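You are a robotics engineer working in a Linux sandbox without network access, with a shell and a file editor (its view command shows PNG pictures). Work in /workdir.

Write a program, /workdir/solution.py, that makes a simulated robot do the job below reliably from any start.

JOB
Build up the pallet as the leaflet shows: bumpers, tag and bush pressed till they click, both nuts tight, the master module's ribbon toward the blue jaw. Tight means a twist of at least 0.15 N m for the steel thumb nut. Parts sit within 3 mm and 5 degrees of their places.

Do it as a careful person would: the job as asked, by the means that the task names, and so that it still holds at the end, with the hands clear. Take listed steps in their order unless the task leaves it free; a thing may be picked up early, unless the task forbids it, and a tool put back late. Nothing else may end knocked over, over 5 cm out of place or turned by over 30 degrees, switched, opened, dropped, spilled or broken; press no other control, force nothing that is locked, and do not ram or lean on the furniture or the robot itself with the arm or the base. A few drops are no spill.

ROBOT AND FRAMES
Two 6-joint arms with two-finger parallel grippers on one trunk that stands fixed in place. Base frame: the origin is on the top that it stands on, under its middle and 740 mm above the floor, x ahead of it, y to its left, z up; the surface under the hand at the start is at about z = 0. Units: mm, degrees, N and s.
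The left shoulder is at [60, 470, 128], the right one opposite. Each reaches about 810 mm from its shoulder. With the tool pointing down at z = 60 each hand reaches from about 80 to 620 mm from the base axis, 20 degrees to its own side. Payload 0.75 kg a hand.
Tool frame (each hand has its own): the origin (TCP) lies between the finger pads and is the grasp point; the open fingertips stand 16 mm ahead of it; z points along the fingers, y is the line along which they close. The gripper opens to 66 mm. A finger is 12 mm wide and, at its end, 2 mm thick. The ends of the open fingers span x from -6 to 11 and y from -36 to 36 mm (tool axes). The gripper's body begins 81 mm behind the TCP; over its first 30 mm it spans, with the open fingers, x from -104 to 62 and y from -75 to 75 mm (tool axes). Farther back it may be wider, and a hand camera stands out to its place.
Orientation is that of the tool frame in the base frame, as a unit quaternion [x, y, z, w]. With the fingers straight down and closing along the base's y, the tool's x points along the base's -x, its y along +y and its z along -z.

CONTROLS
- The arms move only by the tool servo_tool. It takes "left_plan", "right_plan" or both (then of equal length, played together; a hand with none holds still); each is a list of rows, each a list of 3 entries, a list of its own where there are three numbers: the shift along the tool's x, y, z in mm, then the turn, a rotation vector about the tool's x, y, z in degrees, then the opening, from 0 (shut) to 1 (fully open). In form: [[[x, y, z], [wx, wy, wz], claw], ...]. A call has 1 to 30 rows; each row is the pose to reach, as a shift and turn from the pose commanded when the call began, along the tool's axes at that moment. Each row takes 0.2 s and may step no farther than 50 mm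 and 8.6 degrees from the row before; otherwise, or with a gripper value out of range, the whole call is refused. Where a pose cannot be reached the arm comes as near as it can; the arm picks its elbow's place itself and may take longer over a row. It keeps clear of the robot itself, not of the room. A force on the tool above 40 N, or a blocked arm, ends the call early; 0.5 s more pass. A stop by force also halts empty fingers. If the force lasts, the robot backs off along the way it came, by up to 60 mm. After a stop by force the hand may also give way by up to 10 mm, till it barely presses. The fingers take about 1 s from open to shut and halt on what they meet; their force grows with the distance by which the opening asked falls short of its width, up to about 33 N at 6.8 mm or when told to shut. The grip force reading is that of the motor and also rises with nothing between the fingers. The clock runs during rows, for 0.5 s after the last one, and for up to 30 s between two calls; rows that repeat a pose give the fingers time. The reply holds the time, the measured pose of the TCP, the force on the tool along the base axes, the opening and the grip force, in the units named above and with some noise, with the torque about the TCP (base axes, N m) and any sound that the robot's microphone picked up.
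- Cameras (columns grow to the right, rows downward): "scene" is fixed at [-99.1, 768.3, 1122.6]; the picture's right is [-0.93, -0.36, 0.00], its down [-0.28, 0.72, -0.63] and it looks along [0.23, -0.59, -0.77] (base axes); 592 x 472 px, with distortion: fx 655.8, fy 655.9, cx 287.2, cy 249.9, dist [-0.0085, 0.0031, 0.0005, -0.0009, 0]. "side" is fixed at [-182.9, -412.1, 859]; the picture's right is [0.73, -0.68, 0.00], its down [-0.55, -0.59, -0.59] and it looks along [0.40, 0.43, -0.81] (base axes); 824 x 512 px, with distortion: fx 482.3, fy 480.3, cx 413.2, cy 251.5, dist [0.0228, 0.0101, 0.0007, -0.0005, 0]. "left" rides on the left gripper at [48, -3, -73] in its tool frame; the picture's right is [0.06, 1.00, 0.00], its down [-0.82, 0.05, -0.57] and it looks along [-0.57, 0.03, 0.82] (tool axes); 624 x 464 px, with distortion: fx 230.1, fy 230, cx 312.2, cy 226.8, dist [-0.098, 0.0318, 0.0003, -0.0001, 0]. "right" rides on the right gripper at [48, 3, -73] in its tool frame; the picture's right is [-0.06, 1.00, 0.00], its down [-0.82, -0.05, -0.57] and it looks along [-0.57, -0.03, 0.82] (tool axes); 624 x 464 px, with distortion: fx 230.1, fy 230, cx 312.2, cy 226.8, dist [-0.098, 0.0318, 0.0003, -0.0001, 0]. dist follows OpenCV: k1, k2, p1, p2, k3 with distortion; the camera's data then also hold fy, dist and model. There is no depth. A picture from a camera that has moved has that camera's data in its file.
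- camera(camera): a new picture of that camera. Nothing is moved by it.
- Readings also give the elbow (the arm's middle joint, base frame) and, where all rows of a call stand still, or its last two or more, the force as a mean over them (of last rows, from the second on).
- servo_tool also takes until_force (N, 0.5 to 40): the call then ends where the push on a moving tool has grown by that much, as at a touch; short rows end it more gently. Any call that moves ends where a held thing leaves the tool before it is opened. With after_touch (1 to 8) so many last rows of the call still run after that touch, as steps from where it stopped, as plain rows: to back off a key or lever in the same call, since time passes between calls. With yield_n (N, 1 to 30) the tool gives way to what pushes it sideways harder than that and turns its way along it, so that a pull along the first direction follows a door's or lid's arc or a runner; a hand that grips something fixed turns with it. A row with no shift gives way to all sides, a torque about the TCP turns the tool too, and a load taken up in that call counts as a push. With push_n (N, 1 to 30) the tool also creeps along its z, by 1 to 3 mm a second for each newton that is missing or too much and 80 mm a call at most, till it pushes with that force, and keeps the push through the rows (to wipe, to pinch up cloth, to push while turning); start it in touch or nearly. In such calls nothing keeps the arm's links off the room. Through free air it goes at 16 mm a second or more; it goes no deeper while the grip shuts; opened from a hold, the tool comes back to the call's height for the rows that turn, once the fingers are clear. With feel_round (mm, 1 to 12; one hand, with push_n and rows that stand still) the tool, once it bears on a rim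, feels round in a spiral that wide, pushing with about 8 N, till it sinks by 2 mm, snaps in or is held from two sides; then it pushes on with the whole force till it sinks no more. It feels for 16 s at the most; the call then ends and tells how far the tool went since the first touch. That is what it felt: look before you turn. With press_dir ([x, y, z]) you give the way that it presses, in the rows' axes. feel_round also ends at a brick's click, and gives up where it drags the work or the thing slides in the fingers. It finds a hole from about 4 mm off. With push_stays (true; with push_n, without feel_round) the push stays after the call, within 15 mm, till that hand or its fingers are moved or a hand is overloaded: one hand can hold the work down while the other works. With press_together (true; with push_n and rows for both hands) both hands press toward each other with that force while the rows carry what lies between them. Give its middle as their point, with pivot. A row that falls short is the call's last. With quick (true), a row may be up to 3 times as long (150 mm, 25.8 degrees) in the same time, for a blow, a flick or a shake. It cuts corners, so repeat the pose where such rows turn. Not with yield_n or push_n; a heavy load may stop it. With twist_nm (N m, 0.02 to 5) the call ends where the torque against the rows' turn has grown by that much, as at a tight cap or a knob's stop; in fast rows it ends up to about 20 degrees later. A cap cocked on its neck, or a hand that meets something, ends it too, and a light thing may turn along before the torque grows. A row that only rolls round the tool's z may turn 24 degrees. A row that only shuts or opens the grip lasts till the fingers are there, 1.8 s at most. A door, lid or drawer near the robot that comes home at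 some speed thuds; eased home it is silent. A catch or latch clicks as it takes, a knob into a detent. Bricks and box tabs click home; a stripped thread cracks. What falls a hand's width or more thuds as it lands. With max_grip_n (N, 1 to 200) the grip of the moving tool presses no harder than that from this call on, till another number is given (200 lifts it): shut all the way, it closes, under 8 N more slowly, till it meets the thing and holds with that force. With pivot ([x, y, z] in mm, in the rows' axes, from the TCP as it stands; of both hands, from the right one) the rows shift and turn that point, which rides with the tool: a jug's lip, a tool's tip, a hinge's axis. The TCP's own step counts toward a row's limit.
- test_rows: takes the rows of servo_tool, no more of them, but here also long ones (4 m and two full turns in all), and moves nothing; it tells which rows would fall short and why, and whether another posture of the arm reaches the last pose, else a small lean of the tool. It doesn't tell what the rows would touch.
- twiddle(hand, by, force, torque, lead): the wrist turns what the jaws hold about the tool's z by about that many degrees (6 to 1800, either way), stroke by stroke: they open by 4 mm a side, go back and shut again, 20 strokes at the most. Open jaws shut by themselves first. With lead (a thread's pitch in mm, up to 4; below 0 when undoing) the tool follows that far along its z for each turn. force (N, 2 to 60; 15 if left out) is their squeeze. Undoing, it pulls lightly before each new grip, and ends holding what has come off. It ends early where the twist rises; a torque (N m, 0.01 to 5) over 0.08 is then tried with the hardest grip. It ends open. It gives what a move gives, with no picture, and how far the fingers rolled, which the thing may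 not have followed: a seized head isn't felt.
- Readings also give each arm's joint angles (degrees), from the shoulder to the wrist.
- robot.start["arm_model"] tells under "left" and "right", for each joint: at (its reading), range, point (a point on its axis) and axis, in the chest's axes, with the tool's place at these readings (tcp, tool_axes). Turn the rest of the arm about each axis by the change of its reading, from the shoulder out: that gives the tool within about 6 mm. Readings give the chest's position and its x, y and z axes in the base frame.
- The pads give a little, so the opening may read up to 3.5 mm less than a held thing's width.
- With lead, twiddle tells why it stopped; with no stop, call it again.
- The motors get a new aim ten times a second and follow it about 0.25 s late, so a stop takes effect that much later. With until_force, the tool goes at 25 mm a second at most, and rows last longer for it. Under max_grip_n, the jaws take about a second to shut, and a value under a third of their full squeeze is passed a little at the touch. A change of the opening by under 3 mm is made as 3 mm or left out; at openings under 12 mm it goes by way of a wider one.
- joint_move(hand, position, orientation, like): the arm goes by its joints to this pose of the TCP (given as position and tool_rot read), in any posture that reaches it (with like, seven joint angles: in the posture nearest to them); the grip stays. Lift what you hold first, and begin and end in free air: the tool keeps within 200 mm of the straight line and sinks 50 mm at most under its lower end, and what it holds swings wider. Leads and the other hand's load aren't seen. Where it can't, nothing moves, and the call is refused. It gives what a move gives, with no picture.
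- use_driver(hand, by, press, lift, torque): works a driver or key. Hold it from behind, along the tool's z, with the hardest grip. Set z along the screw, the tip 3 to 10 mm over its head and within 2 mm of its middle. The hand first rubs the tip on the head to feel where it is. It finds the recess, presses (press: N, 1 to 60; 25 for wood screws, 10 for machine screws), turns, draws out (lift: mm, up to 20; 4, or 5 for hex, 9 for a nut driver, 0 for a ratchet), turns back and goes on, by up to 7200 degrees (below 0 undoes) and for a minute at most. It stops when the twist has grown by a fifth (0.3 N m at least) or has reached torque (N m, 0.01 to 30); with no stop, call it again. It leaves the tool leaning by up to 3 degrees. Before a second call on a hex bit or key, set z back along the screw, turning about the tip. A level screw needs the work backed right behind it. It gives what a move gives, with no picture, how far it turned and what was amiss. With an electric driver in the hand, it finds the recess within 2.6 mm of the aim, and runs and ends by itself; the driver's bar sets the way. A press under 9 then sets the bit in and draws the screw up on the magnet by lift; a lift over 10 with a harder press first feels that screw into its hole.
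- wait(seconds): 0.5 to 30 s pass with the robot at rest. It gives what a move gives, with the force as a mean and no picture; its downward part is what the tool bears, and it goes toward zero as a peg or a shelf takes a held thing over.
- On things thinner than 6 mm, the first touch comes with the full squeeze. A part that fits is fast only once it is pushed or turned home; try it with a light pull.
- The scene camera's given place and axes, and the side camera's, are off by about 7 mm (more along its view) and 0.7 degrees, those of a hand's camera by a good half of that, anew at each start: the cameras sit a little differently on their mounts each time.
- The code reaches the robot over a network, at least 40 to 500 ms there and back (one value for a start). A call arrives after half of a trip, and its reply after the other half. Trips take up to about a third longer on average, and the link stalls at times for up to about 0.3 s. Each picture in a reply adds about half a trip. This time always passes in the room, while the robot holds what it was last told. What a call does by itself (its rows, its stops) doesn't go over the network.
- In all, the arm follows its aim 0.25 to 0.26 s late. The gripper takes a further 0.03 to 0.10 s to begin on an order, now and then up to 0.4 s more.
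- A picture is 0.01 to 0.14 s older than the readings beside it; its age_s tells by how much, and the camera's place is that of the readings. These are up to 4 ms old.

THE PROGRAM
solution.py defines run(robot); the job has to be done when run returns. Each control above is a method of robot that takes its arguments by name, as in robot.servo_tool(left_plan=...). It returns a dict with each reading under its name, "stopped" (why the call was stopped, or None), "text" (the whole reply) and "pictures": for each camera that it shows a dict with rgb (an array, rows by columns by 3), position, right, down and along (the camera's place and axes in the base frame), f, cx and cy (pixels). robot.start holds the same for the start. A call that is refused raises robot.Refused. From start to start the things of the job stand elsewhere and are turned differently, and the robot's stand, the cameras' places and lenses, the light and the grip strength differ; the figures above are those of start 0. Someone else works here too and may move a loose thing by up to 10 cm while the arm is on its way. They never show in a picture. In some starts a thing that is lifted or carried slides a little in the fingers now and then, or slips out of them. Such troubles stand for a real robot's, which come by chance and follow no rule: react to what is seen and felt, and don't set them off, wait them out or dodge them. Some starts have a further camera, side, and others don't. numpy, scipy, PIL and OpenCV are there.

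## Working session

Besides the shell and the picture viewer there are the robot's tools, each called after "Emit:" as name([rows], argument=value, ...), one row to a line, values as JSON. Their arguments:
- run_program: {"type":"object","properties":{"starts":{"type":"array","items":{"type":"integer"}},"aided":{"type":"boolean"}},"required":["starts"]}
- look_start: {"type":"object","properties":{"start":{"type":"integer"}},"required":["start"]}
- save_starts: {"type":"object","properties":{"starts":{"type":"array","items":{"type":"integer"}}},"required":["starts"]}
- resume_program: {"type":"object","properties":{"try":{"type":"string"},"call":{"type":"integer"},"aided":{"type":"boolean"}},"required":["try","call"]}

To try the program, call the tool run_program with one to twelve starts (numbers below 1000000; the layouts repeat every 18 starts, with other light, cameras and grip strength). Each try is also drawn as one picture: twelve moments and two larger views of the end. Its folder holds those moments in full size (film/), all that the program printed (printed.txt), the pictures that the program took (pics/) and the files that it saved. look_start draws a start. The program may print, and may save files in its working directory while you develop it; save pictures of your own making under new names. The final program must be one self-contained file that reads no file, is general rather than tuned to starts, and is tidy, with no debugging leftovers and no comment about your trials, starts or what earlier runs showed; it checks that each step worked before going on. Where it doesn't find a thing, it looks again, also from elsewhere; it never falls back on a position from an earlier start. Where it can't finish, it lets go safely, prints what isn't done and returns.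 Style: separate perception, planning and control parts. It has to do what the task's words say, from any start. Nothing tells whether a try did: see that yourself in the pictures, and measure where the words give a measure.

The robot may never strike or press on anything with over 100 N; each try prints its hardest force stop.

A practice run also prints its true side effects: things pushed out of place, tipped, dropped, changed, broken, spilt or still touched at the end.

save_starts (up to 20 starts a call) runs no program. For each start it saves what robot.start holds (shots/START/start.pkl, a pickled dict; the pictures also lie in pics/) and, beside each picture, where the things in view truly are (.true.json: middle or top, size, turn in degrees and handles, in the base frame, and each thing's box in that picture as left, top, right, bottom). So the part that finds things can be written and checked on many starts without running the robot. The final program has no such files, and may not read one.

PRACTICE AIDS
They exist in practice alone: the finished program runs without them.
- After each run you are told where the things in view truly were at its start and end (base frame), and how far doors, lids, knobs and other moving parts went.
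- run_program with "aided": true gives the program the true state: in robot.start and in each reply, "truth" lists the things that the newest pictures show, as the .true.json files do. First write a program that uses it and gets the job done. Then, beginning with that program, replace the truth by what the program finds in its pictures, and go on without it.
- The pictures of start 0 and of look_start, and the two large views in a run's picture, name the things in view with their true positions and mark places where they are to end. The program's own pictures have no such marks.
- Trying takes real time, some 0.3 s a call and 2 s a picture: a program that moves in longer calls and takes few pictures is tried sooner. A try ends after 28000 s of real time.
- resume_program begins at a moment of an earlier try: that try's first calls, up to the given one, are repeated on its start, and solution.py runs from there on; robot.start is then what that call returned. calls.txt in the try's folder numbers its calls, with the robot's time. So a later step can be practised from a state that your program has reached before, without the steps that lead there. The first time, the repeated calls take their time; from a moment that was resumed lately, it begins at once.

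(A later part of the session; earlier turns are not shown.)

```bash
cd /workdir; cat src/45_views.py; cat src/60_arm.py
```

```text
# ======================================================================================
# Perception: finding things in the picture of a hand's camera
# ======================================================================================

class View:
    """A hand camera's picture and where it was taken from."""

    def __init__(self, picture, calibration, side, angles, opening):
        self.picture, self.calibration = picture, calibration
        self.side, self.angles = side, angles
        self.fingers = gripper_shape(opening)

    @property
    def tool(self):
        return self.calibration.tool(self.side, self.angles)

    @property
    def camera(self):
        return self.calibration.camera(self.side, self.angles)

    def in_the_way(self, things):
        """The fingers and the given (shape, pose) pairs, as a Fit takes them."""
        back = inverse(self.camera)
        return [(self.fingers, inverse(self.calibration.mount(self.side)), 1.0)] + [
            (shape, back @ placed, 1.2) for shape, placed in things]

    def fit(self, shape, guess, spread, things=()):
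        """A Fit for a guess in the base frame; its result in that frame is `placed`."""
        fit = Fit(self.picture, shape, inverse(self.camera) @ guess, spread,
                  self.in_the_way(things))
        fit.placed = self.camera @ fit.pose
        return fit

    def support(self, shape, placed, things=()):
        """How well the picture bears out a shape at just this pose."""
        return Outline(self.picture, shape, inverse(self.camera) @ placed,
                       self.in_the_way(things), 3).support()

    def sight_fingers(self):
        """Corrects the camera's mount by the fingers."""
        fit = Fit(self.picture, self.fingers, *self.calibration.expectation(self.side, None))
        if fit.support > 0.5:
            self.calibration.add(self.side, None, fit)

    def sight_pallet(self, shape, things=()):
        """Corrects the calibration by the pallet; tells whether it was where expected."""
        fit = Fit(self.picture, shape, *self.calibration.expectation(self.side, self.angles),
                  self.in_the_way(things))
        seen = fit.support > 0.5 and fit.support * fit.count > 30
        if not seen or fit.surprise > 3: trace("pallet", self.side, fit.support, fit.count, fit.count and fit.surprise)  #dev
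        if seen:
            self.calibration.add(self.side, self.angles, fit)
        return seen

    def seek_pallet(self, shape):
        """The same for a calibration that may still be far off."""
        fit = find_pallet(self, shape)
        if fit:
            self.calibration.add(self.side, self.angles, fit)
        return bool(fit)

    def shows(self, points):
        """The pixels of points in the base frame, and whether the fingers leave them free."""
        seen = carry(inverse(self.camera), points)
        pixels = self.picture.project(seen)
        free = (seen[:, 2] > 0.5 * np.hypot(seen[:, 0], seen[:, 1])) & self.picture.inside(pixels)
        mount = self.calibration.mount(self.side)
        free[free] = ~self.fingers.hides(carry(mount, seen[free]), mount[:3, 3], 2.0)
        return pixels, free

    def has_colours(self, kind, placed, hidden_counts=False):
        """Whether a part of this kind at this pose would explain the colours seen there."""
        def borne_out(paint):
            pixels, free = self.shows(carry(placed, paint.spots))
            if free.mean() < 0.7:
                return hidden_counts
            free &= ~kind.shape.hides(paint.spots + (0, 0, 1.2), eye, 0.0)
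            return free.sum() < 4 or paint.suits(
                np.median(self.picture.colours(pixels[None, free])[0], axis=0))

        eye = (inverse(placed) @ self.camera)[:3, 3]
        return all(borne_out(paint) for paint in kind.paints)

    def hue_share(self, kind, middle):
        """How much of the picture about this point has the colour of such a part."""
        spots = np.vstack([ring(*middle, share * kind.radius) for share in (0.2, 0.45, 0.7)])
        pixels, free = self.shows(spots)
        return float(np.mean(kind.paints[0].suits(self.picture.colours(pixels[None])[0]) & free))


class TopView:
    """A view redrawn from above, true to scale on a level plane. Columns run along the
    base's x and rows along its y."""

    def __init__(self, view, height, pitch, centre=None, radius=300):
        eye = view.camera[:3, 3]
        if centre is None:
            centre, radius = eye[:2], min(radius, 1.25 * (eye[2] - height))
        self.pitch, self.corner = pitch, np.asarray(centre[:2]) - radius
        knots = np.linspace(0, 2 * radius, 81)
        x, y = np.meshgrid(self.corner[0] + knots, self.corner[1] + knots)
        pixels, free = view.shows(np.c_[x.ravel(), y.ravel(), np.full(x.size, height)])
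        table = np.c_[pixels, free].reshape(81, 81, 3).astype(np.float32)
        at = np.arange(0, 2 * radius, pitch, dtype=np.float32) * np.float32(40 / radius)
        table = cv2.remap(table, *np.meshgrid(at, at), cv2.INTER_LINEAR)
        column, row, columns, rows = cv2.boundingRect((table[:, :, 2] > 0.6).astype(np.uint8))
        table = table[row:row + max(rows, 1), column:column + max(columns, 1)]
        self.corner = self.place(row, column)
        self.valid = table[:, :, 2] > 0.6
        self.image = view.picture.colours(table[:, :, :2])

    def place(self, row, column):
        return self.corner + self.pitch * np.hstack([column, row])


def peaks_of(score, apart, most):
    """Rows and columns of the highest local maxima."""
    crest = cv2.dilate(score, np.ones((2 * apart + 1, 2 * apart + 1), np.uint8))
    rows, columns = np.nonzero((score == crest) & (score > 0))
    order = np.argsort(-score[rows, columns])[:most]
    return list(zip(rows[order], columns[order]))


def find_pallet(view, shape):
    """Looks for a dark square of the pallet's size and returns the best Fit there, if any."""
    top = TopView(view, DECK, 4.0, view.camera[:3, 3], 360)
    valid = top.valid.astype(np.float32)
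    shade = np.log(top.image.max(2).clip(20, None))
    dark = np.tanh(4 * (np.percentile(shade[top.valid], 65) - 0.4 - shade)) * valid
    offsets = np.stack(np.meshgrid(*[np.arange(-36, 37) * top.pitch] * 2), axis=2)
    yaws, scores = np.arange(0, 90, 5), []
    for yaw in yaws:
        reach = np.abs(offsets @ turn((0, 0, yaw))[:2, :2]).max(2)
        pattern = np.select([reach < 80, reach < 104], [1, -1], 0).astype(np.float32)
        scores.append(cv2.filter2D(dark, -1, pattern, borderType=cv2.BORDER_CONSTANT))
    scores = np.array(scores, np.float32)
    for row, column in peaks_of(scores.max(0), 15, 2):
        yaw = yaws[scores[:, row, column].argmax()]
        fits = [view.fit(shape, flat_pose(*top.place(row, column), 0, yaw + quarter),
                         variances(6, 6, 8, 3.5, 3.5, 2.5)) for quarter in (0, 90, 180, 270)]
        fits = [view.fit(shape, fit.placed, variances(2, 2, 3, 1.5, 1.5, 1)) for fit in fits]
        best = max(fits, key=lambda fit: fit.support)
        if best.count * (best.support - 0.45) > 45:
            return best
    return None


def face_pattern(kind, yaw, pitch):
    """The edge field of a part's face as seen from above."""
    points, tangents, _ = kind.shape.edge_points(np.array([0, 0, 1e4]), 0.5e-4 * pitch)
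    on_face = np.abs(points[:, 2] - kind.face) < 2.5
    spin = turn((0, 0, yaw))[:2, :2].T
    half = int(kind.radius / pitch) + 2
    cells = np.rint(points[on_face, :2] @ spin / pitch).astype(int) + half
    pattern = np.zeros((2 * half + 1, 2 * half + 1, 2), np.float32)
    np.add.at(pattern, (cells[:, 1], cells[:, 0]), -doubled(tangents[on_face, :2] @ spin))
    return pattern / on_face.sum()


def likely_places(view, kind, floor, centre, radius):
    """Poses at which the edges of a kind's face match the picture, the best first."""
    pitch = max(0.8, (view.camera[2, 3] - floor) / 220)
    top = TopView(view, floor + kind.face, pitch, centre, radius)
    field = edge_field(top.image, 0.9, 7.0) * top.valid[:, :, None]
    step = np.clip(170 / kind.radius, 2.5, 12)
    yaws = np.linspace(0, 180, int(180 / step), endpoint=False) if kind.period else np.zeros(1)
    best = np.zeros(top.valid.shape, np.float32)
    best_yaw = best.copy()
    for yaw in yaws:
        pattern = face_pattern(kind, yaw, pitch)
        score = sum(cv2.filter2D(field[:, :, k], -1, pattern[:, :, k]) for k in (0, 1))
        best_yaw[score > best], best = yaw, np.maximum(best, score)
    return [flat_pose(*top.place(row, column), floor, best_yaw[row, column] + flip)
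            for row, column in peaks_of(best * (best > 0.12), 5, 25)
            for flip in ((0, 180) if kind.period == 360 else (0,))]


def find_parts(view, kinds, floor=TRAY, centre=None, radius=300, sway=0.7):
    """The parts of the given kinds that stand at about the floor's height, upright within
    about `sway` degrees."""
    found = []
    for kind in kinds:
        guesses = [guess for guess in likely_places(view, kind, floor, centre, radius)
                   if view.has_colours(kind, guess)]
        for guess in guesses[:6]:
            fit = view.fit(kind.shape, guess,
                           variances(1.5, 1.5, 2.5, sway, sway, 3 if kind.period else 0.1))
            if fit.support > kind.least and fit.count > 20 and view.has_colours(kind, fit.placed):
                found.append(Part(kind, fit.placed, fit.spread, fit.support))
    return without_overlaps(found)


def busy_places(view, kind, floor):
    """Places where a patch of a part's size holds edges of all directions, the best first."""
    top = TopView(view, floor + kind.height / 2, 1.5)
    field = edge_field(top.image, 0.9, 7.0) * cv2.erode(top.valid.astype(np.uint8),
                                                        np.ones((7, 7), np.uint8))[:, :, None]
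    blur = 0.7 * kind.radius / top.pitch
    score = (cv2.GaussianBlur(np.linalg.norm(field, axis=2), (0, 0), blur)
             - np.linalg.norm(cv2.GaussianBlur(field, (0, 0), blur), axis=2))
    return [np.r_[top.place(row, column), floor]
            for row, column in peaks_of(score * (score > 0.04), int(blur), 30)]


def identify(views, kind, place, things, tilts, sway):
    """The part that explains most edges at a place, or None. It lies within about `sway`
    degrees of one of the tilts."""
    def fit(view, turned, guess, slip, spin):
        level = twist_map(inverse(guess) @ pose(carry(guess, (0, 0, kind.height / 2))))
        spin = spin if kind.period or 10 < tilt_of(guess) < 170 else 0.1
        return view.fit(turned.shape, guess,
                        level @ variances(slip, slip, 3, sway, sway, spin) @ level.T, things)

    def score(reading):
        return sum(fit.count * (fit.support - 0.3) for fit in reading[1:])

    def leads(slip):
        return sorted(((turned, fit(views[0], turned, guess, slip, 10))
                       for turned, guess in kind.ways_to_lie(place, tilts)), key=score)[-10:]

    def middle(fit):
        return carry(fit.placed, (0, 0, kind.height / 2))

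    _, rough = leads(4.5)[-1]
    if rough.support < 0.42:
        return None
    place = (*middle(rough)[:2], place[2])
    turned, *fits = best = max(
        ((turned, lead, *(fit(view, turned, lead.placed, 2.5, 4) for view in views[1:]))
         for turned, lead in leads(2.5)), key=score)
    support = float(np.mean([fit.support for fit in fits]))
    all_round = np.mean([fit.count and fit.outline.least_support() for fit in fits])
    hue = max(view.hue_share(kind, middle(fit)) for view, fit in zip(views, fits))
    trace("identify", kind.name[-6:], middle(fits[0]), tilt_of(fits[0].placed), bearing_of(fits[0].placed), turned.width, [f.count for f in fits], [f.support for f in fits], score(best) / len(views), "round", all_round, "hue", hue)  #dev
    if support < 0.45 or score(best) < 10 * len(views) or all_round < 0.35 or hue < 0.15:
        return None
    return Part(turned, fits[0].placed, fits[0].spread, support)


def dots_in(view):
    """Places, at about the pallet's height, of patches that may be the nest plate's dot."""
    picture, eye, (face, dot, _) = view.picture, view.camera[:3, 3], PLATE.paints
    mask = dot.suits(picture.smooth).astype(np.uint8)
    for (*_, width, height, area), middle in zip(*cv2.connectedComponentsWithStats(mask)[2:]):
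        about = middle + ring(0, 0, 0, 0.75)[:, :2] * (width, height)
        ray = view.camera[:3, :3] @ picture.rays(middle)[0]
        if (12 < area < 1500 and area > 0.5 * width * height and ray[2] < -0.5 * norm(ray)
                and face.suits(picture.colours(about[None])).mean() > 0.7):
            yield eye + ray * (DECK - eye[2]) / ray[2]


def slants_about(view, dot):
    """The nest plate's poses with its dot at a place whose outline suits the picture best,
    one for either way that it may be rolled."""
    origin = pose(-PLATE.paints[1].spots.mean(0))
    corners = carry(origin, [(i * PLATE.length / 2, j * PLATE.breadth / 2, PLATE.face)
                             for i, j in ((1, 1), (-1, 1), (-1, -1), (1, -1), (1, 1))])
    outline = np.linspace(corners[:-1], corners[1:], 7, axis=1).reshape(-1, 3)
    field = cv2.GaussianBlur(view.picture.edges, (0, 0), 2.5)
    for rolls in (range(-60, 1, 10), range(0, 61, 10)):
        turns = list(itertools.product(range(0, 360, 3), range(-24, 25, 6), rolls))
        rotations = Rotation.from_euler("ZYX", turns, degrees=True).as_matrix()
        points = dot + (rotations @ outline.T).transpose(0, 2, 1).reshape(-1, 3)
        pixels = view.picture.project(carry(inverse(view.camera), points)).reshape(-1, 7, 2)
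        along = doubled(np.diff(pixels, axis=1).reshape(-1, 2))
        along /= np.linalg.norm(along, axis=1, keepdims=True) + 1e-9
        middles = ((pixels[:, 1:] + pixels[:, :-1]) / 2).astype(np.float32)
        found = cv2.remap(field, middles.reshape(len(turns), -1, 2), None, cv2.INTER_LINEAR)
        merit = -(found * along.reshape(found.shape)).sum((1, 2))
        yield pose(dot, rotations[merit.argmax()]) @ origin


def find_plate(view, dot, things):
    """The nest plate at whatever slant and height, with its dot in line with a place; or None."""
    def score(fit):
        return fit.count * (fit.support - 0.45)

    eye = view.camera[:3, 3]
    fits = [view.fit(PLATE.shape, guess, variances(3, 3, 5, 5, 4, 2), things)
            for height in range(10, 80, 11)
            for guess in slants_about(view, eye + (dot - eye) * (eye[2] - height) / (eye - dot)[2])]
    best = max((view.fit(PLATE.shape, fit.placed, variances(1, 1, 3, 4, 2, 1), things)
                for fit in sorted(fits, key=score)[-3:]), key=score)
    trace("plate", best.support, best.count, best.placed[:3, 3], tilt_of(best.placed))  #dev
    if score(best) > 35 and view.has_colours(PLATE, best.placed):
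        return Part(PLATE, best.placed, variances(2, 2, 3, 2, 1.5, 1), best.support)
    return None


def overlap(first, second):
    """Whether the middle of either part lies within the plan of the other."""
    def within(part, other):
        x, y, _ = np.abs(turn((0, 0, -bearing_of(other.pose))) @ (part.position - other.position))
        return x < other.kind.length / 2 + 3 and y < other.kind.breadth / 2 + 3
    return within(first, second) or within(second, first)


def without_overlaps(parts):
    kept = []
    for part in sorted(parts, key=lambda part: -part.merit):
        if not any(overlap(part, other) for other in kept):
            kept.append(part)
    return kept


# ======================================================================================
# Control: one arm
# ======================================================================================

class Arm:
    """Moves the tool to true poses. Each joint trails its aim by an amount that depends on
    the way it last went, so the aim is set joint by joint, with that play taken up."""

    ROW_MM, ROW_DEG = 46.0, 8.0

    def __init__(self, robot, side, chain, calibration, sounds):
        self.robot, self.side, self.chain, self.calibration = robot, side, chain, calibration
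        self.sounds = sounds        # all that the robot has heard
        self.opening = FULL_OPENING
        self.read(robot.start)
        self.aim = self.angles.copy()
        self.bias = np.zeros(6)

    # ---- readings

    def read(self, reply):
        side = self.side
        self.reply = reply
        told = np.array(reply[side + "_joint angles"], float)[Chain.JOINTS]
        T, J = self.chain.forward(told)
        rotation = Rotation.from_quat(reply[side + "_tool_rot"]).as_matrix()
        miss = np.r_[reply[side + "_position"] - T[:3, 3], turn_vector(rotation @ T[:3, :3].T)]
        weight = np.array([1, 1, 1, 1.5, 1.5, 1.5])[:, None]
        self.angles = told + np.linalg.solve(J.T @ (weight * J) + 2 * np.eye(6),
                                             (weight * J).T @ miss)
        self.width = float(reply[side + "_gripper_width"])
        self.force = np.array(reply[side + "_wrist_force"], float)
        self.torque = np.array(reply[side + "_torque"], float)
        return reply

    def listen(self, reply):
        if reply.get("heard"):
            self.sounds.append(str(reply["heard"]))

    def view_in(self, reply):
        return View(Picture(reply["pictures"][self.side]), self.calibration, self.side,
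                    self.angles, self.width)

    def look(self):
        reply = self.robot.camera(camera=self.side)
        self.robot.note(angles=self.angles, width=self.width, side=self.side, cal=self.calibration.values.copy())  #dev
        self.listen(reply)
        return self.view_in(reply)

    @property
    def tool(self):
        return self.calibration.tool(self.side, self.angles)

    def angles_for(self, goal, near):
        """The readings at which the tool is truly at the goal."""
        offsets = self.calibration.offsets(self.side, near)
        true = self.chain.solve(goal, near + offsets)
        return true - self.calibration.offsets(self.side, true - offsets)

    # ---- the joints' play

    def play(self, angles):
        """How far each joint stands from its aim when it rises, and when it falls."""
        shoulder, elbow = -self.chain.forward(angles)[1][2, 1:3] / RAD / 300
        rising = np.array([-0.18, 0.12 * shoulder - 0.15, -0.1, -0.18, -0.3, -0.25])
        falling = np.array([0.15, 1.58 * shoulder + 0.1, 0.9 * elbow, 0.2, 0.25, 0.2])
        return rising + self.bias, falling + self.bias

    def learn_play(self, before):
        rising, falling = self.play(self.angles)
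        lag, went = self.angles - self.aim, self.angles - before
        edge = np.where(went > 0, rising, falling)
        moved = np.abs(went) > (0.1, 0.25, 0.25, 0.4, 0.4, 0.4)
        self.bias += 0.7 * np.where(moved, lag - edge, lag - np.clip(lag, rising, falling))

    def resync(self):
        """After the robot has changed its aim by itself."""
        self.bias[:] = 0
        self.aim = self.angles - np.mean(self.play(self.angles), axis=0)

    # ---- moving

    def servo(self, twists, aim, **options):
        """Plays rows that end at the given joint aim; tells whether nothing stopped them."""
        claw = float(np.clip(self.opening / FULL_OPENING, 0, 1))
        rows = [[t[:3].tolist(), t[3:].tolist(), claw] for t in twists]
        reply = self.read(self.robot.servo_tool(**{self.side + "_plan": rows}, **options))
        self.aim = aim
        self.listen(reply)
        if reply["stopped"] or any("out of reach" in key for key in reply):
            self.resync()
            return False
        return True

    def send(self, aims):
        """Plays a list of joint aims as rows."""
        steps, last = [], self.aim
        for aim in aims:
            step = twist_between(self.chain.place(last), self.chain.place(aim))
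            count = int(max(norm(step[:3]) / self.ROW_MM, norm(step[3:]) / self.ROW_DEG)) + 1
            steps += [last + (aim - last) * (k + 1) / count for k in range(count)]
            last = aim
        for first in range(0, len(steps), 30):
            origin = self.chain.place(self.aim)
            twists = [twist_between(origin, self.chain.place(aim))
                      for aim in steps[first:first + 30]]
            if not self.servo(twists, steps[first:first + 30][-1]):
                return False
        return True

    def aims_along(self, path, ignore):
        """Aims that lead the joints through a list of readings; the first takes up play."""
        aims, here, aim = [], self.angles, self.aim
        for angles in path:
            change = angles - here
            going = np.abs(change) > ignore
            lag = np.where(change > 0, *self.play(angles))
            if not aims:
                aims.append(np.where(going, here - lag, aim))
            here = np.where(going, angles, here)
            aim = np.where(going, angles - lag, aim)
            aims.append(aim)
        return aims

    def path_to(self, goals, speed):
        """Readings along straight lines through the goals, with the wrist kept in range."""
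        path, start, angles = [], self.tool, self.angles
        for goal in goals:
            ends = []
            for T in (start, goal):
                yaw = yaw_of(T @ DOWN)
                lean = turn_vector(T[:3, :3] @ hand_pose((0, 0, 0), yaw)[:3, :3].T)
                ends.append(np.r_[T[:3, 3], lean, wrap(yaw - self.chain.heading(T[:3, 3]))])
            change = twist_between(start, goal)
            count = int(max(norm(change[:3]) / speed, norm(change[3:]) / 6.0,
                            abs(ends[1][6] - ends[0][6]) / 7.0)) + 1
            for k in range(count):
                mix = ends[0] + (ends[1] - ends[0]) * (k + 1) / count
                T = hand_pose(mix[:3], mix[6] + self.chain.heading(mix[:3]))
                angles = self.angles_for(pose(mix[:3], turn(mix[3:6]) @ T[:3, :3]), angles)
                path.append(angles)
            start = goal
        return path

    def move(self, *goals, speed=30.0, opening=None, rest=1):
        """Goes through the goals in free air; tells whether nothing stopped the arm."""
        if opening is not None:
            self.opening = opening
        path = self.path_to(goals, speed)
        before = path[-2] if len(path) > 1 else self.angles
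        aims = self.aims_along(path, (0.02, 0.04, 0.04, 0.1, 0.1, 0.1))
        done = self.send(aims + aims[-1:] * rest)
        if done:
            self.learn_play(before)
        return done

    def nudge(self, shift, spin=0.0):
        """Adds a small shift and turn about the upright, both in base axes, to the aim."""
        J = self.chain.forward(self.angles + self.calibration.offsets(self.side, self.angles))[1]
        change = np.linalg.solve(J, np.r_[shift, 0, 0, spin])
        aim = self.aim + change
        reversed_aim = self.angles + change - np.where(change > 0, *self.play(self.angles))
        if np.sign(change[0]) * (reversed_aim[0] - aim[0]) > 0 and abs(change[0]) > 0.06:
            aim[0] = reversed_aim[0]
        return self.send([aim])

    @property
    def rolled(self):
        """How far the wrist is rolled about the tool's z, which points down."""
        return self.chain.roll_sign * self.angles[5]

    def roll(self, by, pace=22.0, **options):
        shares = np.linspace(0, 1, int(abs(by) / pace) + 2)[1:]
        return self.servo(np.outer(shares, (0, 0, 0, 0, 0, by)),
                          self.aim + (0, 0, 0, 0, 0, self.chain.roll_sign * by), **options)

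    def push(self, newtons):
        """Pushes along the tool's z."""
        self.servo(np.zeros((6, 6)), self.aim, push_n=newtons)
        self.resync()

    def set_opening(self, opening):
        self.opening = opening
        return self.send([self.aim])

    def bearing(self):
        """The upward force on the tool, as the shoulder's torque tells it."""
        wrist = carry(self.tool, self.chain.wrist) - self.chain.shoulder
        outward = wrist[:2] / norm(wrist[:2])
        return self.force[2] - self.force[:2] @ outward * wrist[2] / norm(wrist[:2])
```

```bash
cd /workdir; for s in 130 131 132; do echo "=== $s"; grep -E "DROP|EXAMINED|=====|PRINT|FAILED|identify" runs/046_start$s/trace.txt | cut -c1-190 | grep -v "identify" ; done | head -230
```

```text
=== 130
41 ===== right corner bumper at (-66, 66) [218.6 -493.9 2.8] 8.92
52 DROP corner bumper [158.0 -48.0 0.0] 42.46 66.04 0
53 PRINT DROPPED corner bumper
61 EXAMINED corner bumper [100.7 -99.7 3.0] 180 truth (((101.00 -99.00 7.00) 180))
61 ===== left corner bumper at (-66, -66) [143.7 255.1 4.2] 9.79
89 ===== right corner bumper at (-66, 66) [210.1 -436.6 1.7] 9.95
118 ===== left (relay [150.0 -64.0]) [131.8 197.7 4.0] 19.58
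142 ===== right corner bumper at (66, -66) [150.1 -64.8 -0.4] 8.93
168 ===== left (relay [137.8 254.3]) [100.0 -98.8 -0.0] 114.93
199 EXAMINED corner bumper [145.6 259.4 3.0] 91 truth (((146.00 259.00 16.00) 90))
199 ===== left (relay [133.8 199.7]) [144.4 258.2 8.5] 25.55
228 EXAMINED corner bumper [132.8 199.8 3.0] 1 truth (((134.00 200.00 11.00) 0))
228 ===== left (relay [150.0 -64.0]) [133.5 199.4 2.1] 19.99
248 ===== right corner bumper at (66, 66) [149.7 -64.0 -0.1] 9.72
277 ===== right switch target at (26, -58) [257.2 -319.5 0.9] 15.39
290 DROP switch target [256.7 -318.2 2.9] 53.57 43.51 180
291 PRINT DROPPED switch target
299 EXAMINED switch target [250.6 -337.4 3.0] 0 truth (((248.00 -338.00 10.00) 0))
299 ===== right switch target at (26, -58) [250.3 -336.8 3.5] 14.47
386 ===== left data tag at (-26, -58) [120.2 138.1 3.6] 16.50
398 DROP data tag [132.8 198.1 3.4] 46.92 64.54 180
399 PRINT DROPPED data tag
407 EXAMINED data tag [177.6 235.1 3.0] 180 truth (((178.00 234.00 11.00) 180))
407 ===== left (relay [138.3 254.3]) [176.6 232.9 1.8] 105.35
438 EXAMINED data tag [144.2 244.4 3.0] 91 truth (((145.00 244.00 16.00) 90))
438 ===== left (relay [142.8 254.3]) [143.9 242.9 6.8] 27.98
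468 EXAMINED data tag [141.9 259.6 3.0] 0 truth (((143.00 259.00 11.00) 0))
468 ===== left data tag at (-26, -58) [141.8 257.8 4.0] 15.76
501 ===== right sleeve bush at (0, 58) [199.9 -375.0 2.8] 10.01
515 DROP sleeve bush [256.7 -318.2 2.9] 50.13 55.69 0
516 PRINT DROPPED sleeve bush
524 EXAMINED sleeve bush [238.3 -302.5 3.0] 0 truth (((237.00 -304.00 11.00) 0))
524 ===== right sleeve bush at (0, 58) [237.6 -302.5 3.3] 10.18
554 ===== right finish sleeve bush at (0, 58)
568 ===== right spacer pillar at (58, 0) [282.8 -483.4 3.4] 7.74
582 DROP spacer pillar [256.7 -318.2 2.9] 54.94 55.36 180
583 PRINT DROPPED spacer pillar
591 EXAMINED spacer pillar [284.7 -400.1 3.0] 90 truth (((283.00 -400.00 13.00) 90))
591 ===== left spacer pillar at (-58, 0) [207.8 241.6 2.0] 13.21
623 ===== right (relay [281.9 -479.9]) [284.0 -399.6 2.7] 94.23
659 EXAMINED spacer pillar [280.6 -480.3 3.0] 1 truth (((279.00 -480.00 14.00) 180))
659 ===== right spacer pillar at (58, 0) [280.7 -479.7 3.5] 8.01
690 ===== left (relay [118.0 -72.0]) [254.1 159.4 5.2] 20.14
712 ===== right nest plate at (0, 0) [118.2 -73.9 -0.4] 10.80
739 ===== right steel thumb nut at (58, 0) [274.0 -424.6 -0.6] 10.68
750 DROP steel thumb nut [255.8 -431.3 1.3] 54.59 68.11 0
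751 PRINT DROPPED steel thumb nut
755 EXAMINED steel thumb nut [198.7 -409.6 3.0] False truth (((197.00 -408.00 12.00) 180))
793 EXAMINED steel thumb nut [213.7 -78.1 14.0] 180 truth 
793 ===== left steel thumb nut at (-58, 0) [194.9 181.4 4.9] 19.32
816 ===== right finish steel thumb nut at (-58, 0)
885 ===== right (relay [255.8 -438.5]) [217.9 -76.9 18.3] 112.24
919 EXAMINED steel thumb nut [199.8 -410.8 3.0] False truth (((197.00 -408.00 12.00) 180))
993 EXAMINED steel thumb nut [280.4 -35.1 42.0] False truth (((270.00 -45.00 49.00) 0))
1009 EXAMINED steel thumb nut [266.9 -165.1 14.0] False truth 
1017 EXAMINED steel thumb nut [213.5 -83.0 14.0] 40 truth 
1017 ===== right (relay [255.8 -431.3]) [216.5 -80.2 14.9] 15.60
1019 PRINT the steel thumb nut isn't where it was seen
1054 EXAMINED steel thumb nut [209.5 -74.4 14.0] 40 truth 
1054 ===== right (relay [255.8 -432.3]) [216.9 -79.4 19.1] 35.55
1071 PRINT the fingers didn't close on the steel thumb nut
1109 EXAMINED steel thumb nut [199.5 -403.7 3.0] False truth (((197.00 -408.00 12.00) 180))
1118 EXAMINED steel thumb nut [271.1 -171.1 14.0] False truth 
1158 EXAMINED steel thumb nut [280.7 -34.8 42.0] False truth (((271.00 -45.00 49.00) 0))
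1170 EXAMINED steel thumb nut [210.0 -77.0 14.0] 40 truth 
1170 ===== right (relay [255.8 -432.3]) [217.3 -79.5 18.2] 39.30
1190 PRINT the fingers didn't close on the steel thumb nut
1229 EXAMINED steel thumb nut [294.1 -164.4 14.0] False truth 
1234 EXAMINED steel thumb nut [199.3 -403.0 3.0] False truth (((197.00 -408.00 12.00) 180))
1241 EXAMINED steel thumb nut [211.8 -79.4 14.0] 40 truth 
1241 ===== right (relay [255.8 -432.2]) [218.2 -80.2 19.2] 18.24
1249 PRINT the fingers didn't close on the steel thumb nut
1258 EXAMINED steel thumb nut [266.6 -43.9 42.0] False truth (((271.00 -44.00 49.00) 0))
1290 EXAMINED steel thumb nut [210.5 -73.8 14.0] 0 truth 
1290 ===== right (relay [150.0 -80.0]) [216.9 -81.3 15.6] 28.10
1292 PRINT the steel thumb nut isn't where it was seen
1303 EXAMINED steel thumb nut [258.1 -38.0 42.0] False truth (((271.00 -44.00 49.00) 0))
1314 EXAMINED steel thumb nut [304.7 257.1 3.0] False truth 
1343 EXAMINED steel thumb nut [271.9 -45.4 42.0] False truth (((271.00 -44.00 49.00) 0))
1348 EXAMINED steel thumb nut [199.2 -402.7 3.0] False truth (((197.00 -408.00 12.00) 180))
1391 EXAMINED steel thumb nut [282.5 -34.8 42.0] 8 truth (((271.00 -44.00 49.00) 0))
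1391 ===== right (relay [255.8 -431.3]) [273.2 -44.1 45.2] 7.77
1393 PRINT the steel thumb nut isn't where it was seen
1408 EXAMINED steel thumb nut [305.1 257.0 3.0] False truth 
1436 EXAMINED steel thumb nut [199.2 -403.0 3.0] False truth (((197.00 -408.00 12.00) 180))
1445 EXAMINED steel thumb nut [271.7 -170.8 14.0] False truth 
1485 EXAMINED steel thumb nut [281.8 -34.8 42.0] False truth (((271.00 -44.00 49.00) 0))
1499 EXAMINED steel thumb nut [287.7 -163.8 42.0] False truth 
1509 EXAMINED steel thumb nut [270.0 -45.2 42.0] 6 truth (((271.00 -44.00 49.00) 0))
1509 ===== right (relay [255.8 -431.3]) [272.3 -43.9 44.2] 7.90
1519 PRINT the steel thumb nut slipped out of the fingers
1528 EXAMINED steel thumb nut [215.7 -102.4 14.0] 0 truth 
1528 PRINT FAILED (moves) steel thumb nut
1528 ===== right nest insert at (-11.75, 0) [325.8 -324.6 3.2] 8.75
1540 DROP nest insert [158.0 -64.0 0.0] 42.83 39.28 90
1541 PRINT DROPPED nest insert
1550 EXAMINED nest insert [155.8 -69.1 3.0] 1 truth (((155.00 -70.00 7.00) 0))
1550 ===== right nest insert at (-11.75, 0) [155.2 -68.3 -1.1] 11.07
1574 ===== right jaw block at (19.25, 0) [336.5 -394.0 3.1] 10.70
1588 DROP jaw block [196.0 181.9 7.1] 50.82 47.60 0
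1589 PRINT DROPPED jaw block
1598 EXAMINED jaw block [198.5 180.9 3.0] 91 truth (((201.00 180.00 12.00) 90))
1598 ===== left (relay [137.3 205.9]) [200.0 180.3 0.7] 283.16
1625 EXAMINED jaw block [131.0 194.1 3.0] 90 truth (((132.00 194.00 12.00) 90))
1625 ===== left (relay [141.8 254.3]) [131.0 193.6 0.8] 20.31
1654 EXAMINED jaw block [144.5 257.5 3.0] 0 truth (((145.00 257.00 15.00) 180))
1654 ===== left (relay [158.0 -64.0]) [144.2 256.1 4.0] 21.63
1673 ===== right jaw block at (19.25, 0) [158.1 -62.6 0.4] 12.03
1701 ===== right master module at (-11.75, 0) [346.5 -460.3 3.7] 13.10
1712 DROP master module [255.8 -431.3 1.3] 53.52 56.45 90
1713 PRINT DROPPED master module
1721 EXAMINED master module [226.4 -450.6 3.0] 90 truth (((222.00 -449.00 15.00) 90))
1721 PRINT no hand gets at the master module
1729 EXAMINED master module [225.4 -450.5 3.0] 90 truth (((222.00 -449.00 15.00) 90))
1729 PRINT no hand gets at the master module
1737 EXAMINED master module [225.9 -450.5 3.0] 90 truth (((222.00 -449.00 15.00) 90))
1737 PRINT no hand gets at the master module
1745 EXAMINED master module [225.4 -450.5 3.0] 90 truth (((222.00 -449.00 15.00) 90))
1745 PRINT no hand gets at the master module
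1753 EXAMINED master module [225.4 -450.4 3.0] 90 truth (((222.00 -449.00 15.00) 90))
1753 PRINT no hand gets at the master module
1761 EXAMINED master module [225.6 -450.6 3.0] 90 truth (((222.00 -449.00 15.00) 90))
1761 PRINT no hand gets at the master module
1769 EXAMINED master module [225.2 -450.4 3.0] 90 truth (((222.00 -449.00 15.00) 90))
1769 PRINT no hand gets at the master module
1777 EXAMINED master module [225.6 -450.5 3.0] 90 truth (((222.00 -449.00 15.00) 90))
1777 PRINT no hand gets at the master module
1777 PRINT FAILED (moves) master module
1777 ===== left (relay [150.0 -64.0]) [180.2 112.5 0.8] 21.49
1799 ===== right lens sleeve at (0, 58) [150.4 -64.0 -1.5] 8.99
1811 DROP lens sleeve [255.8 -431.3 1.3] 45.34 48.90 0
1812 PRINT DROPPED lens sleeve
1820 EXAMINED lens sleeve [249.9 -428.6 3.0] 90 truth (((247.00 -427.00 12.00) 90))
1820 ===== right (relay [335.5 -395.4]) [251.0 -427.8 1.1] 32.09
1826 PRINT the arm was stopped by a force
1826 ===== right (relay [335.5 -395.4]) [248.7 -427.9 -1.5] 41.94
1832 PRINT the arm was stopped by a force
1832 ===== right (relay [335.5 -395.4]) [248.6 -426.5 -1.3] 41.19
1838 PRINT the arm was stopped by a force
1838 ===== right (relay [335.5 -395.4]) [250.0 -426.1 -1.5] 38.73
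1846 PRINT the right arm fell short of its goal
1846 ===== right (relay [335.5 -395.4]) [249.7 -424.4 -1.6] 78.67
1877 EXAMINED lens sleeve [337.5 -396.0 3.0] 1 truth (((334.00 -396.00 16.00) 0))
1877 ===== right lens sleeve at (0, 58) [337.4 -395.0 2.8] 8.96
1912 PRINT Not done: steel thumb nut at (58, 0), master module at (-11.75, 0)
=== 131
41 ===== left corner bumper at (-66, 66) [198.0 384.4 3.9] 9.28
54 DROP corner bumper [158.0 64.0 0.0] 45.25 65.82 180
55 PRINT DROPPED corner bumper
64 EXAMINED corner bumper [100.9 91.9 3.0] 180 truth (((101.00 93.00 7.00) 180))
64 ===== right corner bumper at (66, -66) [266.7 -385.7 2.2] 9.86
92 ===== left corner bumper at (-66, 66) [194.5 326.8 1.3] 10.22
121 ===== right corner bumper at (66, 66) [244.4 -332.3 2.2] 11.12
147 ===== left (relay [202.4 329.6]) [100.7 91.8 0.5] 107.25
179 EXAMINED corner bumper [203.2 333.9 3.0] 93 truth (((203.00 334.00 16.00) 90))
179 ===== left (relay [195.7 327.4]) [202.7 332.9 3.8] 33.65
209 EXAMINED corner bumper [196.4 327.6 3.0] 180 truth (((199.00 328.00 11.00) 180))
209 ===== left (relay [202.4 329.6]) [196.0 327.5 2.0] 106.75
242 EXAMINED corner bumper [203.7 322.3 3.0] 88 truth (((204.00 323.00 16.00) 90))
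242 ===== left (relay [200.6 329.6]) [203.5 320.8 2.6] 281.00
272 EXAMINED corner bumper [202.1 329.2 3.0] 0 truth (((204.00 330.00 11.00) 0))
272 ===== left corner bumper at (-66, -66) [201.7 328.9 1.4] 10.00
296 ===== right switch target at (26, -58) [261.1 -207.7 2.7] 18.18
311 DROP switch target [266.2 -385.2 3.4] 49.64 61.11 180
312 PRINT DROPPED switch target
320 EXAMINED switch target [249.2 -420.4 3.0] 1 truth (((245.00 -420.00 13.00) 11))
320 ===== right switch target at (26, -58) [250.2 -420.1 3.4] 19.92
350 ===== left data tag at (-26, -58) [193.3 264.0 3.5] 9.92
363 DROP data tag [158.0 64.0 0.0] 47.75 47.95 180
364 PRINT DROPPED data tag
370 EXAMINED data tag [118.1 -5.6 3.0] False truth (((117.00 -4.00 7.00) 180))
467 PRINT FAILED a data tag is missing
467 ===== right sleeve bush at (0, 58) [219.1 -275.3 4.0] 10.34
479 DROP sleeve bush [243.9 -332.4 3.2] 50.28 58.53 180
480 PRINT DROPPED sleeve bush
488 EXAMINED sleeve bush [225.7 -322.7 3.0] 1 truth (((223.00 -322.00 11.00) 0))
488 ===== right sleeve bush at (0, 58) [225.6 -322.9 2.9] 11.01
529 ===== left finish sleeve bush at (0, 58)
547 ===== right spacer pillar at (58, 0) [326.6 -359.7 2.8] 9.19
561 DROP spacer pillar [243.9 -332.4 3.2] 39.94 54.52 180
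562 PRINT DROPPED spacer pillar
570 EXAMINED spacer pillar [215.0 -317.6 3.0] 90 truth (((213.00 -317.00 13.00) 90))
570 ===== left spacer pillar at (-58, 0) [263.2 382.3 2.4] 9.64
602 ===== right (relay [324.1 -358.2]) [215.0 -317.4 3.7] 18.73
635 EXAMINED spacer pillar [323.6 -358.4 3.0] 1 truth (((321.00 -359.00 14.00) 0))
635 ===== right spacer pillar at (58, 0) [323.5 -358.0 4.0] 9.44
670 ===== left nest plate at (0, 0) [323.0 309.4 4.8] 10.77
681 PRINT the nest plate slipped out of the fingers
779 PRINT FAILED a nest plate is missing
779 ===== right steel thumb nut at (58, 0) [303.3 -304.4 -1.6] 9.48
792 DROP steel thumb nut [326.4 -359.5 4.1] 48.64 61.34 180
793 PRINT DROPPED steel thumb nut
801 EXAMINED steel thumb nut [309.5 -311.5 3.0] 180 truth (((308.00 -311.00 12.00) 180))
801 ===== left steel thumb nut at (-58, 0) [260.6 321.8 5.0] 11.66
810 PRINT the steel thumb nut slipped out of the fingers
818 EXAMINED steel thumb nut [267.9 322.9 3.0] 1 truth (((272.00 322.00 12.00) 0))
818 ===== left steel thumb nut at (-58, 0) [267.8 323.0 3.1] 11.53
829 PRINT the pallet isn't where it was seen
843 ===== left steel thumb nut at (-58, 0) [267.6 323.6 2.7] 8.28
855 PRINT the pallet isn't where it was seen
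870 ===== left steel thumb nut at (-58, 0) [268.3 323.4 3.0] 8.32
880 PRINT the pallet isn't where it was seen
893 ===== left steel thumb nut at (-58, 0) [268.2 324.3 2.4] 8.30
904 PRINT the pallet isn't where it was seen
918 ===== left steel thumb nut at (-58, 0) [268.8 324.2 2.7] 8.30
929 PRINT the pallet isn't where it was seen
943 ===== left steel thumb nut at (-58, 0) [269.7 324.7 2.7] 8.31
954 PRINT the pallet isn't where it was seen
969 ===== left steel thumb nut at (-58, 0) [269.8 324.4 3.1] 8.32
979 PRINT the pallet isn't where it was seen
996 ===== left steel thumb nut at (-58, 0) [269.2 324.3 2.1] 8.29
1007 PRINT the pallet isn't where it was seen
1021 ===== left steel thumb nut at (-58, 0) [268.8 324.7 2.6] 8.27
1033 PRINT the pallet isn't where it was seen
1048 ===== left steel thumb nut at (-58, 0) [268.9 325.0 3.0] 8.29
1059 PRINT the pallet isn't where it was seen
1073 ===== left steel thumb nut at (-58, 0) [269.0 325.3 2.7] 8.29
1082 PRINT the steel thumb nut slipped out of the fingers
1090 EXAMINED steel thumb nut [271.2 324.4 3.0] 0 truth (((275.00 324.00 12.00) 0))
1090 ===== left steel thumb nut at (-58, 0) [270.9 325.0 4.0] 11.77
1101 PRINT the pallet isn't where it was seen
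1115 ===== left steel thumb nut at (-58, 0) [269.7 325.7 2.7] 8.30
1127 PRINT the pallet isn't where it was seen
1141 ===== left steel thumb nut at (-58, 0) [270.1 325.6 3.1] 8.31
1152 PRINT the pallet isn't where it was seen
1170 ===== left steel thumb nut at (-58, 0) [270.4 325.3 3.4] 8.29
1181 PRINT the pallet isn't where it was seen
1181 PRINT FAILED (moves) steel thumb nut
1195 PRINT no host
```

```bash
cd /workdir; for s in 132; do echo "=== $s"; grep -E "DROP|EXAMINED|=====|PRINT|FAILED" runs/046_start$s/trace.txt | cut -c1-150 | grep -v DROPPED ; done | grep -E "DROP|EXAM|PRINT"; echo; grep -E "identify|EXAMINED" runs/046_start130/trace.txt | sed -n 1,400p | grep -B1 EXAMINED | grep -v '^--' | cut -c1-200 | sed -n 1,70p
```

```text
54 DROP corner bumper [158.0 -64.0 0.0] 38.09 58.65 0
64 EXAMINED corner bumper [118.2 -118.0 3.0] 179 truth (((114.00 -116.00 7.00) 180))
211 EXAMINED corner bumper [233.6 -260.6 3.0] 90 truth (((228.00 -256.00 16.00) 90))
240 EXAMINED corner bumper [233.4 -262.0 3.0] 1 truth (((228.00 -257.00 11.00) 0))
300 DROP switch target [249.1 -128.7 3.5] 42.40 37.13 180
309 EXAMINED switch target [240.4 -123.1 3.0] 0 truth (((234.00 -119.00 10.00) 0))
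354 DROP data tag [211.2 335.7 4.7] 41.88 36.14 0
363 EXAMINED data tag [248.3 358.2 3.0] 92 truth (((239.00 361.00 16.00) 90))
394 EXAMINED data tag [209.5 332.9 3.0] 0 truth (((202.00 335.00 11.00) 0))
457 DROP sleeve bush [182.0 -56.0 0.0] 38.13 59.59 180
467 EXAMINED sleeve bush [82.7 -103.3 3.0] 180 truth (((77.00 -101.00 7.00) 0))
496 EXAMINED sleeve bush [234.2 -265.4 3.0] 91 truth (((228.00 -260.00 15.00) 90))
526 EXAMINED sleeve bush [231.7 -260.1 3.0] 0 truth (((226.00 -255.00 11.00) 0))
605 DROP spacer pillar [208.3 -196.2 3.4] 51.56 40.44 180
620 EXAMINED spacer pillar [185.6 260.2 3.0] False truth 
634 EXAMINED spacer pillar [180.6 483.4 3.0] False truth 
649 EXAMINED spacer pillar [224.0 -203.3 3.0] 89 truth (((220.00 -198.00 13.00) 90))
711 EXAMINED spacer pillar [233.0 -260.7 3.0] 1 truth (((228.00 -256.00 14.00) 0))
846 DROP steel thumb nut [276.0 397.0 4.1] 51.45 60.94 0
855 EXAMINED steel thumb nut [234.0 352.9 3.0] 180 truth (((226.00 355.00 12.00) 180))
981 EXAMINED steel thumb nut [214.8 334.8 3.0] 90 truth (((206.00 338.00 17.00) 90))
1012 EXAMINED steel thumb nut [211.6 334.6 3.0] 0 truth (((204.00 337.00 12.00) 0))
1134 DROP nest insert [276.0 397.0 4.1] 38.98 37.55 180
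1143 EXAMINED nest insert [270.6 375.1 3.0] 0 truth (((262.00 377.00 11.00) 0))
1202 DROP jaw block [339.3 386.9 3.6] 42.81 44.92 0
1211 EXAMINED jaw block [337.8 384.5 3.0] 91 truth (((329.00 387.00 12.00) 90))
1240 EXAMINED jaw block [211.5 335.3 3.0] 0 truth (((203.00 338.00 15.00) 180))
1299 DROP master module [275.4 458.0 3.6] 43.04 45.21 180
1310 EXAMINED master module [294.0 425.5 3.0] 90 truth (((284.00 427.00 15.00) 90))
1341 EXAMINED master module [215.9 336.9 3.0] 1 truth (((208.00 340.00 18.00) 0))
1379 DROP lens sleeve [211.2 335.7 4.7] 51.08 57.00 180
1388 EXAMINED lens sleeve [211.9 334.2 3.0] 90 truth (((204.00 337.00 12.00) 90))
1421 EXAMINED lens sleeve [280.2 328.4 3.0] 0 truth (((271.00 331.00 16.00) 180))
1449 PRINT The pallet is built up.

61 identify bumper [100.0 -98.8 7.0] 179.58 -0.00 24 (80 81 80) (0.82 0.86 0.79) 42.15 round 0.79 hue 0.97
61 EXAMINED corner bumper [100.7 -99.7 3.0] 180 truth (((101.00 -99.00 7.00) 180))
199 identify bumper [144.4 258.2 15.5] 90.86 -0.23 24 (96 97 62) (0.57 0.74 0.56) 28.41 round 0.56 hue 1.00
199 EXAMINED corner bumper [145.6 259.4 3.0] 91 truth (((146.00 259.00 16.00) 90))
228 identify bumper [133.5 199.4 9.1] 0.95 0.00 24 (67 70 69) (0.85 0.79 0.78) 34.86 round 0.73 hue 1.00
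228 EXAMINED corner bumper [132.8 199.8 3.0] 1 truth (((134.00 200.00 11.00) 0))
299 identify target [250.3 -336.8 9.5] 0.29 67.77 14 (81 85 85) (0.94 0.85 0.87) 49.11 round 0.83 hue 1.00
299 EXAMINED switch target [250.6 -337.4 3.0] 0 truth (((248.00 -338.00 10.00) 0))
407 identify ta tag [176.6 232.9 8.3] 179.53 -0.00 24 (67 65 66) (0.72 0.80 0.69) 28.78 round 0.68 hue 1.00
407 EXAMINED data tag [177.6 235.1 3.0] 180 truth (((178.00 234.00 11.00) 180))
438 identify ta tag [143.9 242.9 13.3] 91.41 -0.03 24 (83 77 130) (0.59 0.79 0.50) 29.04 round 0.58 hue 1.00
438 EXAMINED data tag [144.2 244.4 3.0] 91 truth (((145.00 244.00 16.00) 90))
468 identify ta tag [141.8 257.8 10.5] 0.26 0.00 24 (124 123 119) (0.71 0.72 0.73) 51.47 round 0.69 hue 0.67
468 EXAMINED data tag [141.9 259.6 3.0] 0 truth (((143.00 259.00 11.00) 0))
524 identify e bush [237.6 -302.5 10.3] 0.40 0.00 22 (93 93 93) (0.67 0.77 0.71) 38.73 round 0.65 hue 0.86
524 EXAMINED sleeve bush [238.3 -302.5 3.0] 0 truth (((237.00 -304.00 11.00) 0))
591 identify pillar [284.0 -399.6 12.7] 89.67 -7.79 18 (65 65 53) (0.82 0.83 0.91) 33.39 round 0.77 hue 1.00
591 EXAMINED spacer pillar [284.7 -400.1 3.0] 90 truth (((283.00 -400.00 13.00) 90))
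659 identify pillar [280.7 -479.7 13.5] 0.82 -0.00 18 (64 64 65) (0.82 0.84 0.81) 33.57 round 0.74 hue 0.81
659 EXAMINED spacer pillar [280.6 -480.3 3.0] 1 truth (((279.00 -480.00 14.00) 180))
755 EXAMINED steel thumb nut [198.7 -409.6 3.0] False truth (((197.00 -408.00 12.00) 180))
793 identify mb nut [217.9 -76.9 25.8] 179.84 0.00 26 (77 77 79) (0.62 0.51 0.57) 20.77 round 0.50 hue 0.25
793 EXAMINED steel thumb nut [213.7 -78.1 14.0] 180 truth 
919 EXAMINED steel thumb nut [199.8 -410.8 3.0] False truth (((197.00 -408.00 12.00) 180))
993 identify mb nut [271.3 -21.0 57.8] 120.10 -105.10 26 (95 109 81) (0.51 0.53 0.43) 18.60 round 0.18 hue 0.72
993 EXAMINED steel thumb nut [280.4 -35.1 42.0] False truth (((270.00 -45.00 49.00) 0))
1009 identify mb nut [275.0 -160.8 29.8] 120.87 59.17 26 (19 0 28) (0.71 0.00 0.64) 5.79 round 0.31 hue 1.00
1009 EXAMINED steel thumb nut [266.9 -165.1 14.0] False truth 
1017 identify mb nut [216.5 -80.2 22.4] 39.54 -143.12 26 (66 50 68) (0.52 0.64 0.58) 16.88 round 0.50 hue 1.00
1017 EXAMINED steel thumb nut [213.5 -83.0 14.0] 40 truth 
1054 identify mb nut [216.9 -79.4 26.6] 39.94 -104.41 26 (70 72 70) (0.53 0.46 0.64) 17.22 round 0.49 hue 0.94
1054 EXAMINED steel thumb nut [209.5 -74.4 14.0] 40 truth 
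1104 identify mb nut [263.4 -179.2 53.0] 85.77 -87.06 26 (86) (0.52) 18.50 round 0.18 hue 1.00
1109 EXAMINED steel thumb nut [199.5 -403.7 3.0] False truth (((197.00 -408.00 12.00) 180))
1118 identify mb nut [272.2 -181.0 30.2] 80.16 92.69 26 (95 96 100) (0.34 0.53 0.46) 14.18 round 0.06 hue 0.50
1118 EXAMINED steel thumb nut [271.1 -171.1 14.0] False truth 
1158 identify mb nut [290.6 -47.9 55.7] 93.40 3.22 26 (111 46 74) (0.68 0.34 0.24) 13.33 round 0.31 hue 1.00
1158 EXAMINED steel thumb nut [280.7 -34.8 42.0] False truth (((271.00 -45.00 49.00) 0))
1170 identify mb nut [217.3 -79.5 25.7] 39.72 -102.14 26 (73 74 68) (0.54 0.48 0.61) 17.47 round 0.48 hue 1.00
1170 EXAMINED steel thumb nut [210.0 -77.0 14.0] 40 truth 
1223 identify mb nut [294.1 -164.4 27.5] 88.89 -86.32 26 (20) (0.89) 11.75 round 0.73 hue 1.00
1229 EXAMINED steel thumb nut [294.1 -164.4 14.0] False truth 
1229 identify mb nut [267.6 -178.6 56.2] 85.64 -87.31 26 (90) (0.52) 20.03 round 0.11 hue 0.97
1234 EXAMINED steel thumb nut [199.3 -403.0 3.0] False truth (((197.00 -408.00 12.00) 180))
1241 identify mb nut [218.2 -80.2 26.7] 39.51 -130.51 26 (71 60 72) (0.53 0.60 0.61) 18.77 round 0.51 hue 1.00
1241 EXAMINED steel thumb nut [211.8 -79.4 14.0] 40 truth 
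1258 identify mb nut [256.0 -52.6 51.3] 70.39 -177.39 26 (97 86 114) (0.63 0.29 0.68) 24.45 round 0.24 hue 0.92
1258 EXAMINED steel thumb nut [266.6 -43.9 42.0] False truth (((271.00 -44.00 49.00) 0))
1290 identify mb nut [216.9 -81.3 23.1] 0.36 -0.00 26 (68 19 72) (0.64 0.86 0.60) 18.42 round 0.62 hue 1.00
1290 EXAMINED steel thumb nut [210.5 -73.8 14.0] 0 truth 
1303 identify mb nut [256.2 -53.8 54.5] 74.03 -177.24 26 (108 84 113) (0.68 0.29 0.64) 26.16 round 0.21 hue 0.92
1303 EXAMINED steel thumb nut [258.1 -38.0 42.0] False truth (((271.00 -44.00 49.00) 0))
1314 identify mb nut [322.0 239.5 22.1] 58.57 -14.84 26 (100 77 112) (0.49 0.34 0.52) 15.82 round 0.02 hue 1.00
1314 EXAMINED steel thumb nut [304.7 257.1 3.0] False truth 
1343 identify mb nut [256.5 -53.1 51.2] 70.09 -175.53 26 (89 93 110) (0.62 0.26 0.68) 22.49 round 0.25 hue 0.92
1343 EXAMINED steel thumb nut [271.9 -45.4 42.0] False truth (((271.00 -44.00 49.00) 0))
1348 EXAMINED steel thumb nut [199.2 -402.7 3.0] False truth (((197.00 -408.00 12.00) 180))
1391 identify mb nut [273.2 -44.1 52.7] 8.17 -94.27 26 (74 75 84) (0.63 0.58 0.65) 24.69 round 0.54 hue 0.89
1391 EXAMINED steel thumb nut [282.5 -34.8 42.0] 8 truth (((271.00 -44.00 49.00) 0))
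1408 identify mb nut [300.1 267.3 7.7] 98.51 78.03 26 (103 93 112) (0.53 0.61 0.40) 20.97 round 0.02 hue 1.00
1408 EXAMINED steel thumb nut [305.1 257.0 3.0] False truth 
1431 identify mb nut [265.2 -178.5 57.0] 85.27 -87.31 26 (92) (0.50) 18.37 round 0.11 hue 0.97
1436 EXAMINED steel thumb nut [199.2 -403.0 3.0] False truth (((197.00 -408.00 12.00) 180))
1445 identify mb nut [271.7 -179.2 26.7] 76.73 83.76 26 (84 94 99) (0.36 0.53 0.41) 12.82 round 0.08 hue 0.47
1445 EXAMINED steel thumb nut [271.7 -170.8 14.0] False truth 
1485 identify mb nut [286.5 -44.2 58.3] 64.93 89.65 26 (99 49 101) (0.53 0.29 0.36) 9.45 round 0.27 hue 1.00
1485 EXAMINED steel thumb nut [281.8 -34.8 42.0] False truth (((271.00 -44.00 49.00) 0))
1499 identify mb nut [278.3 -168.6 55.1] 110.88 -85.02 26 (111 93 116) (0.55 0.23 0.57) 17.59 round 0.10 hue 1.00
1499 EXAMINED steel thumb nut [287.7 -163.8 42.0] False truth 
1509 identify mb nut [272.3 -43.9 51.7] 6.49 -93.41 26 (71 73 30) (0.65 0.56 0.88) 20.32 round 0.61 hue 0.94
```

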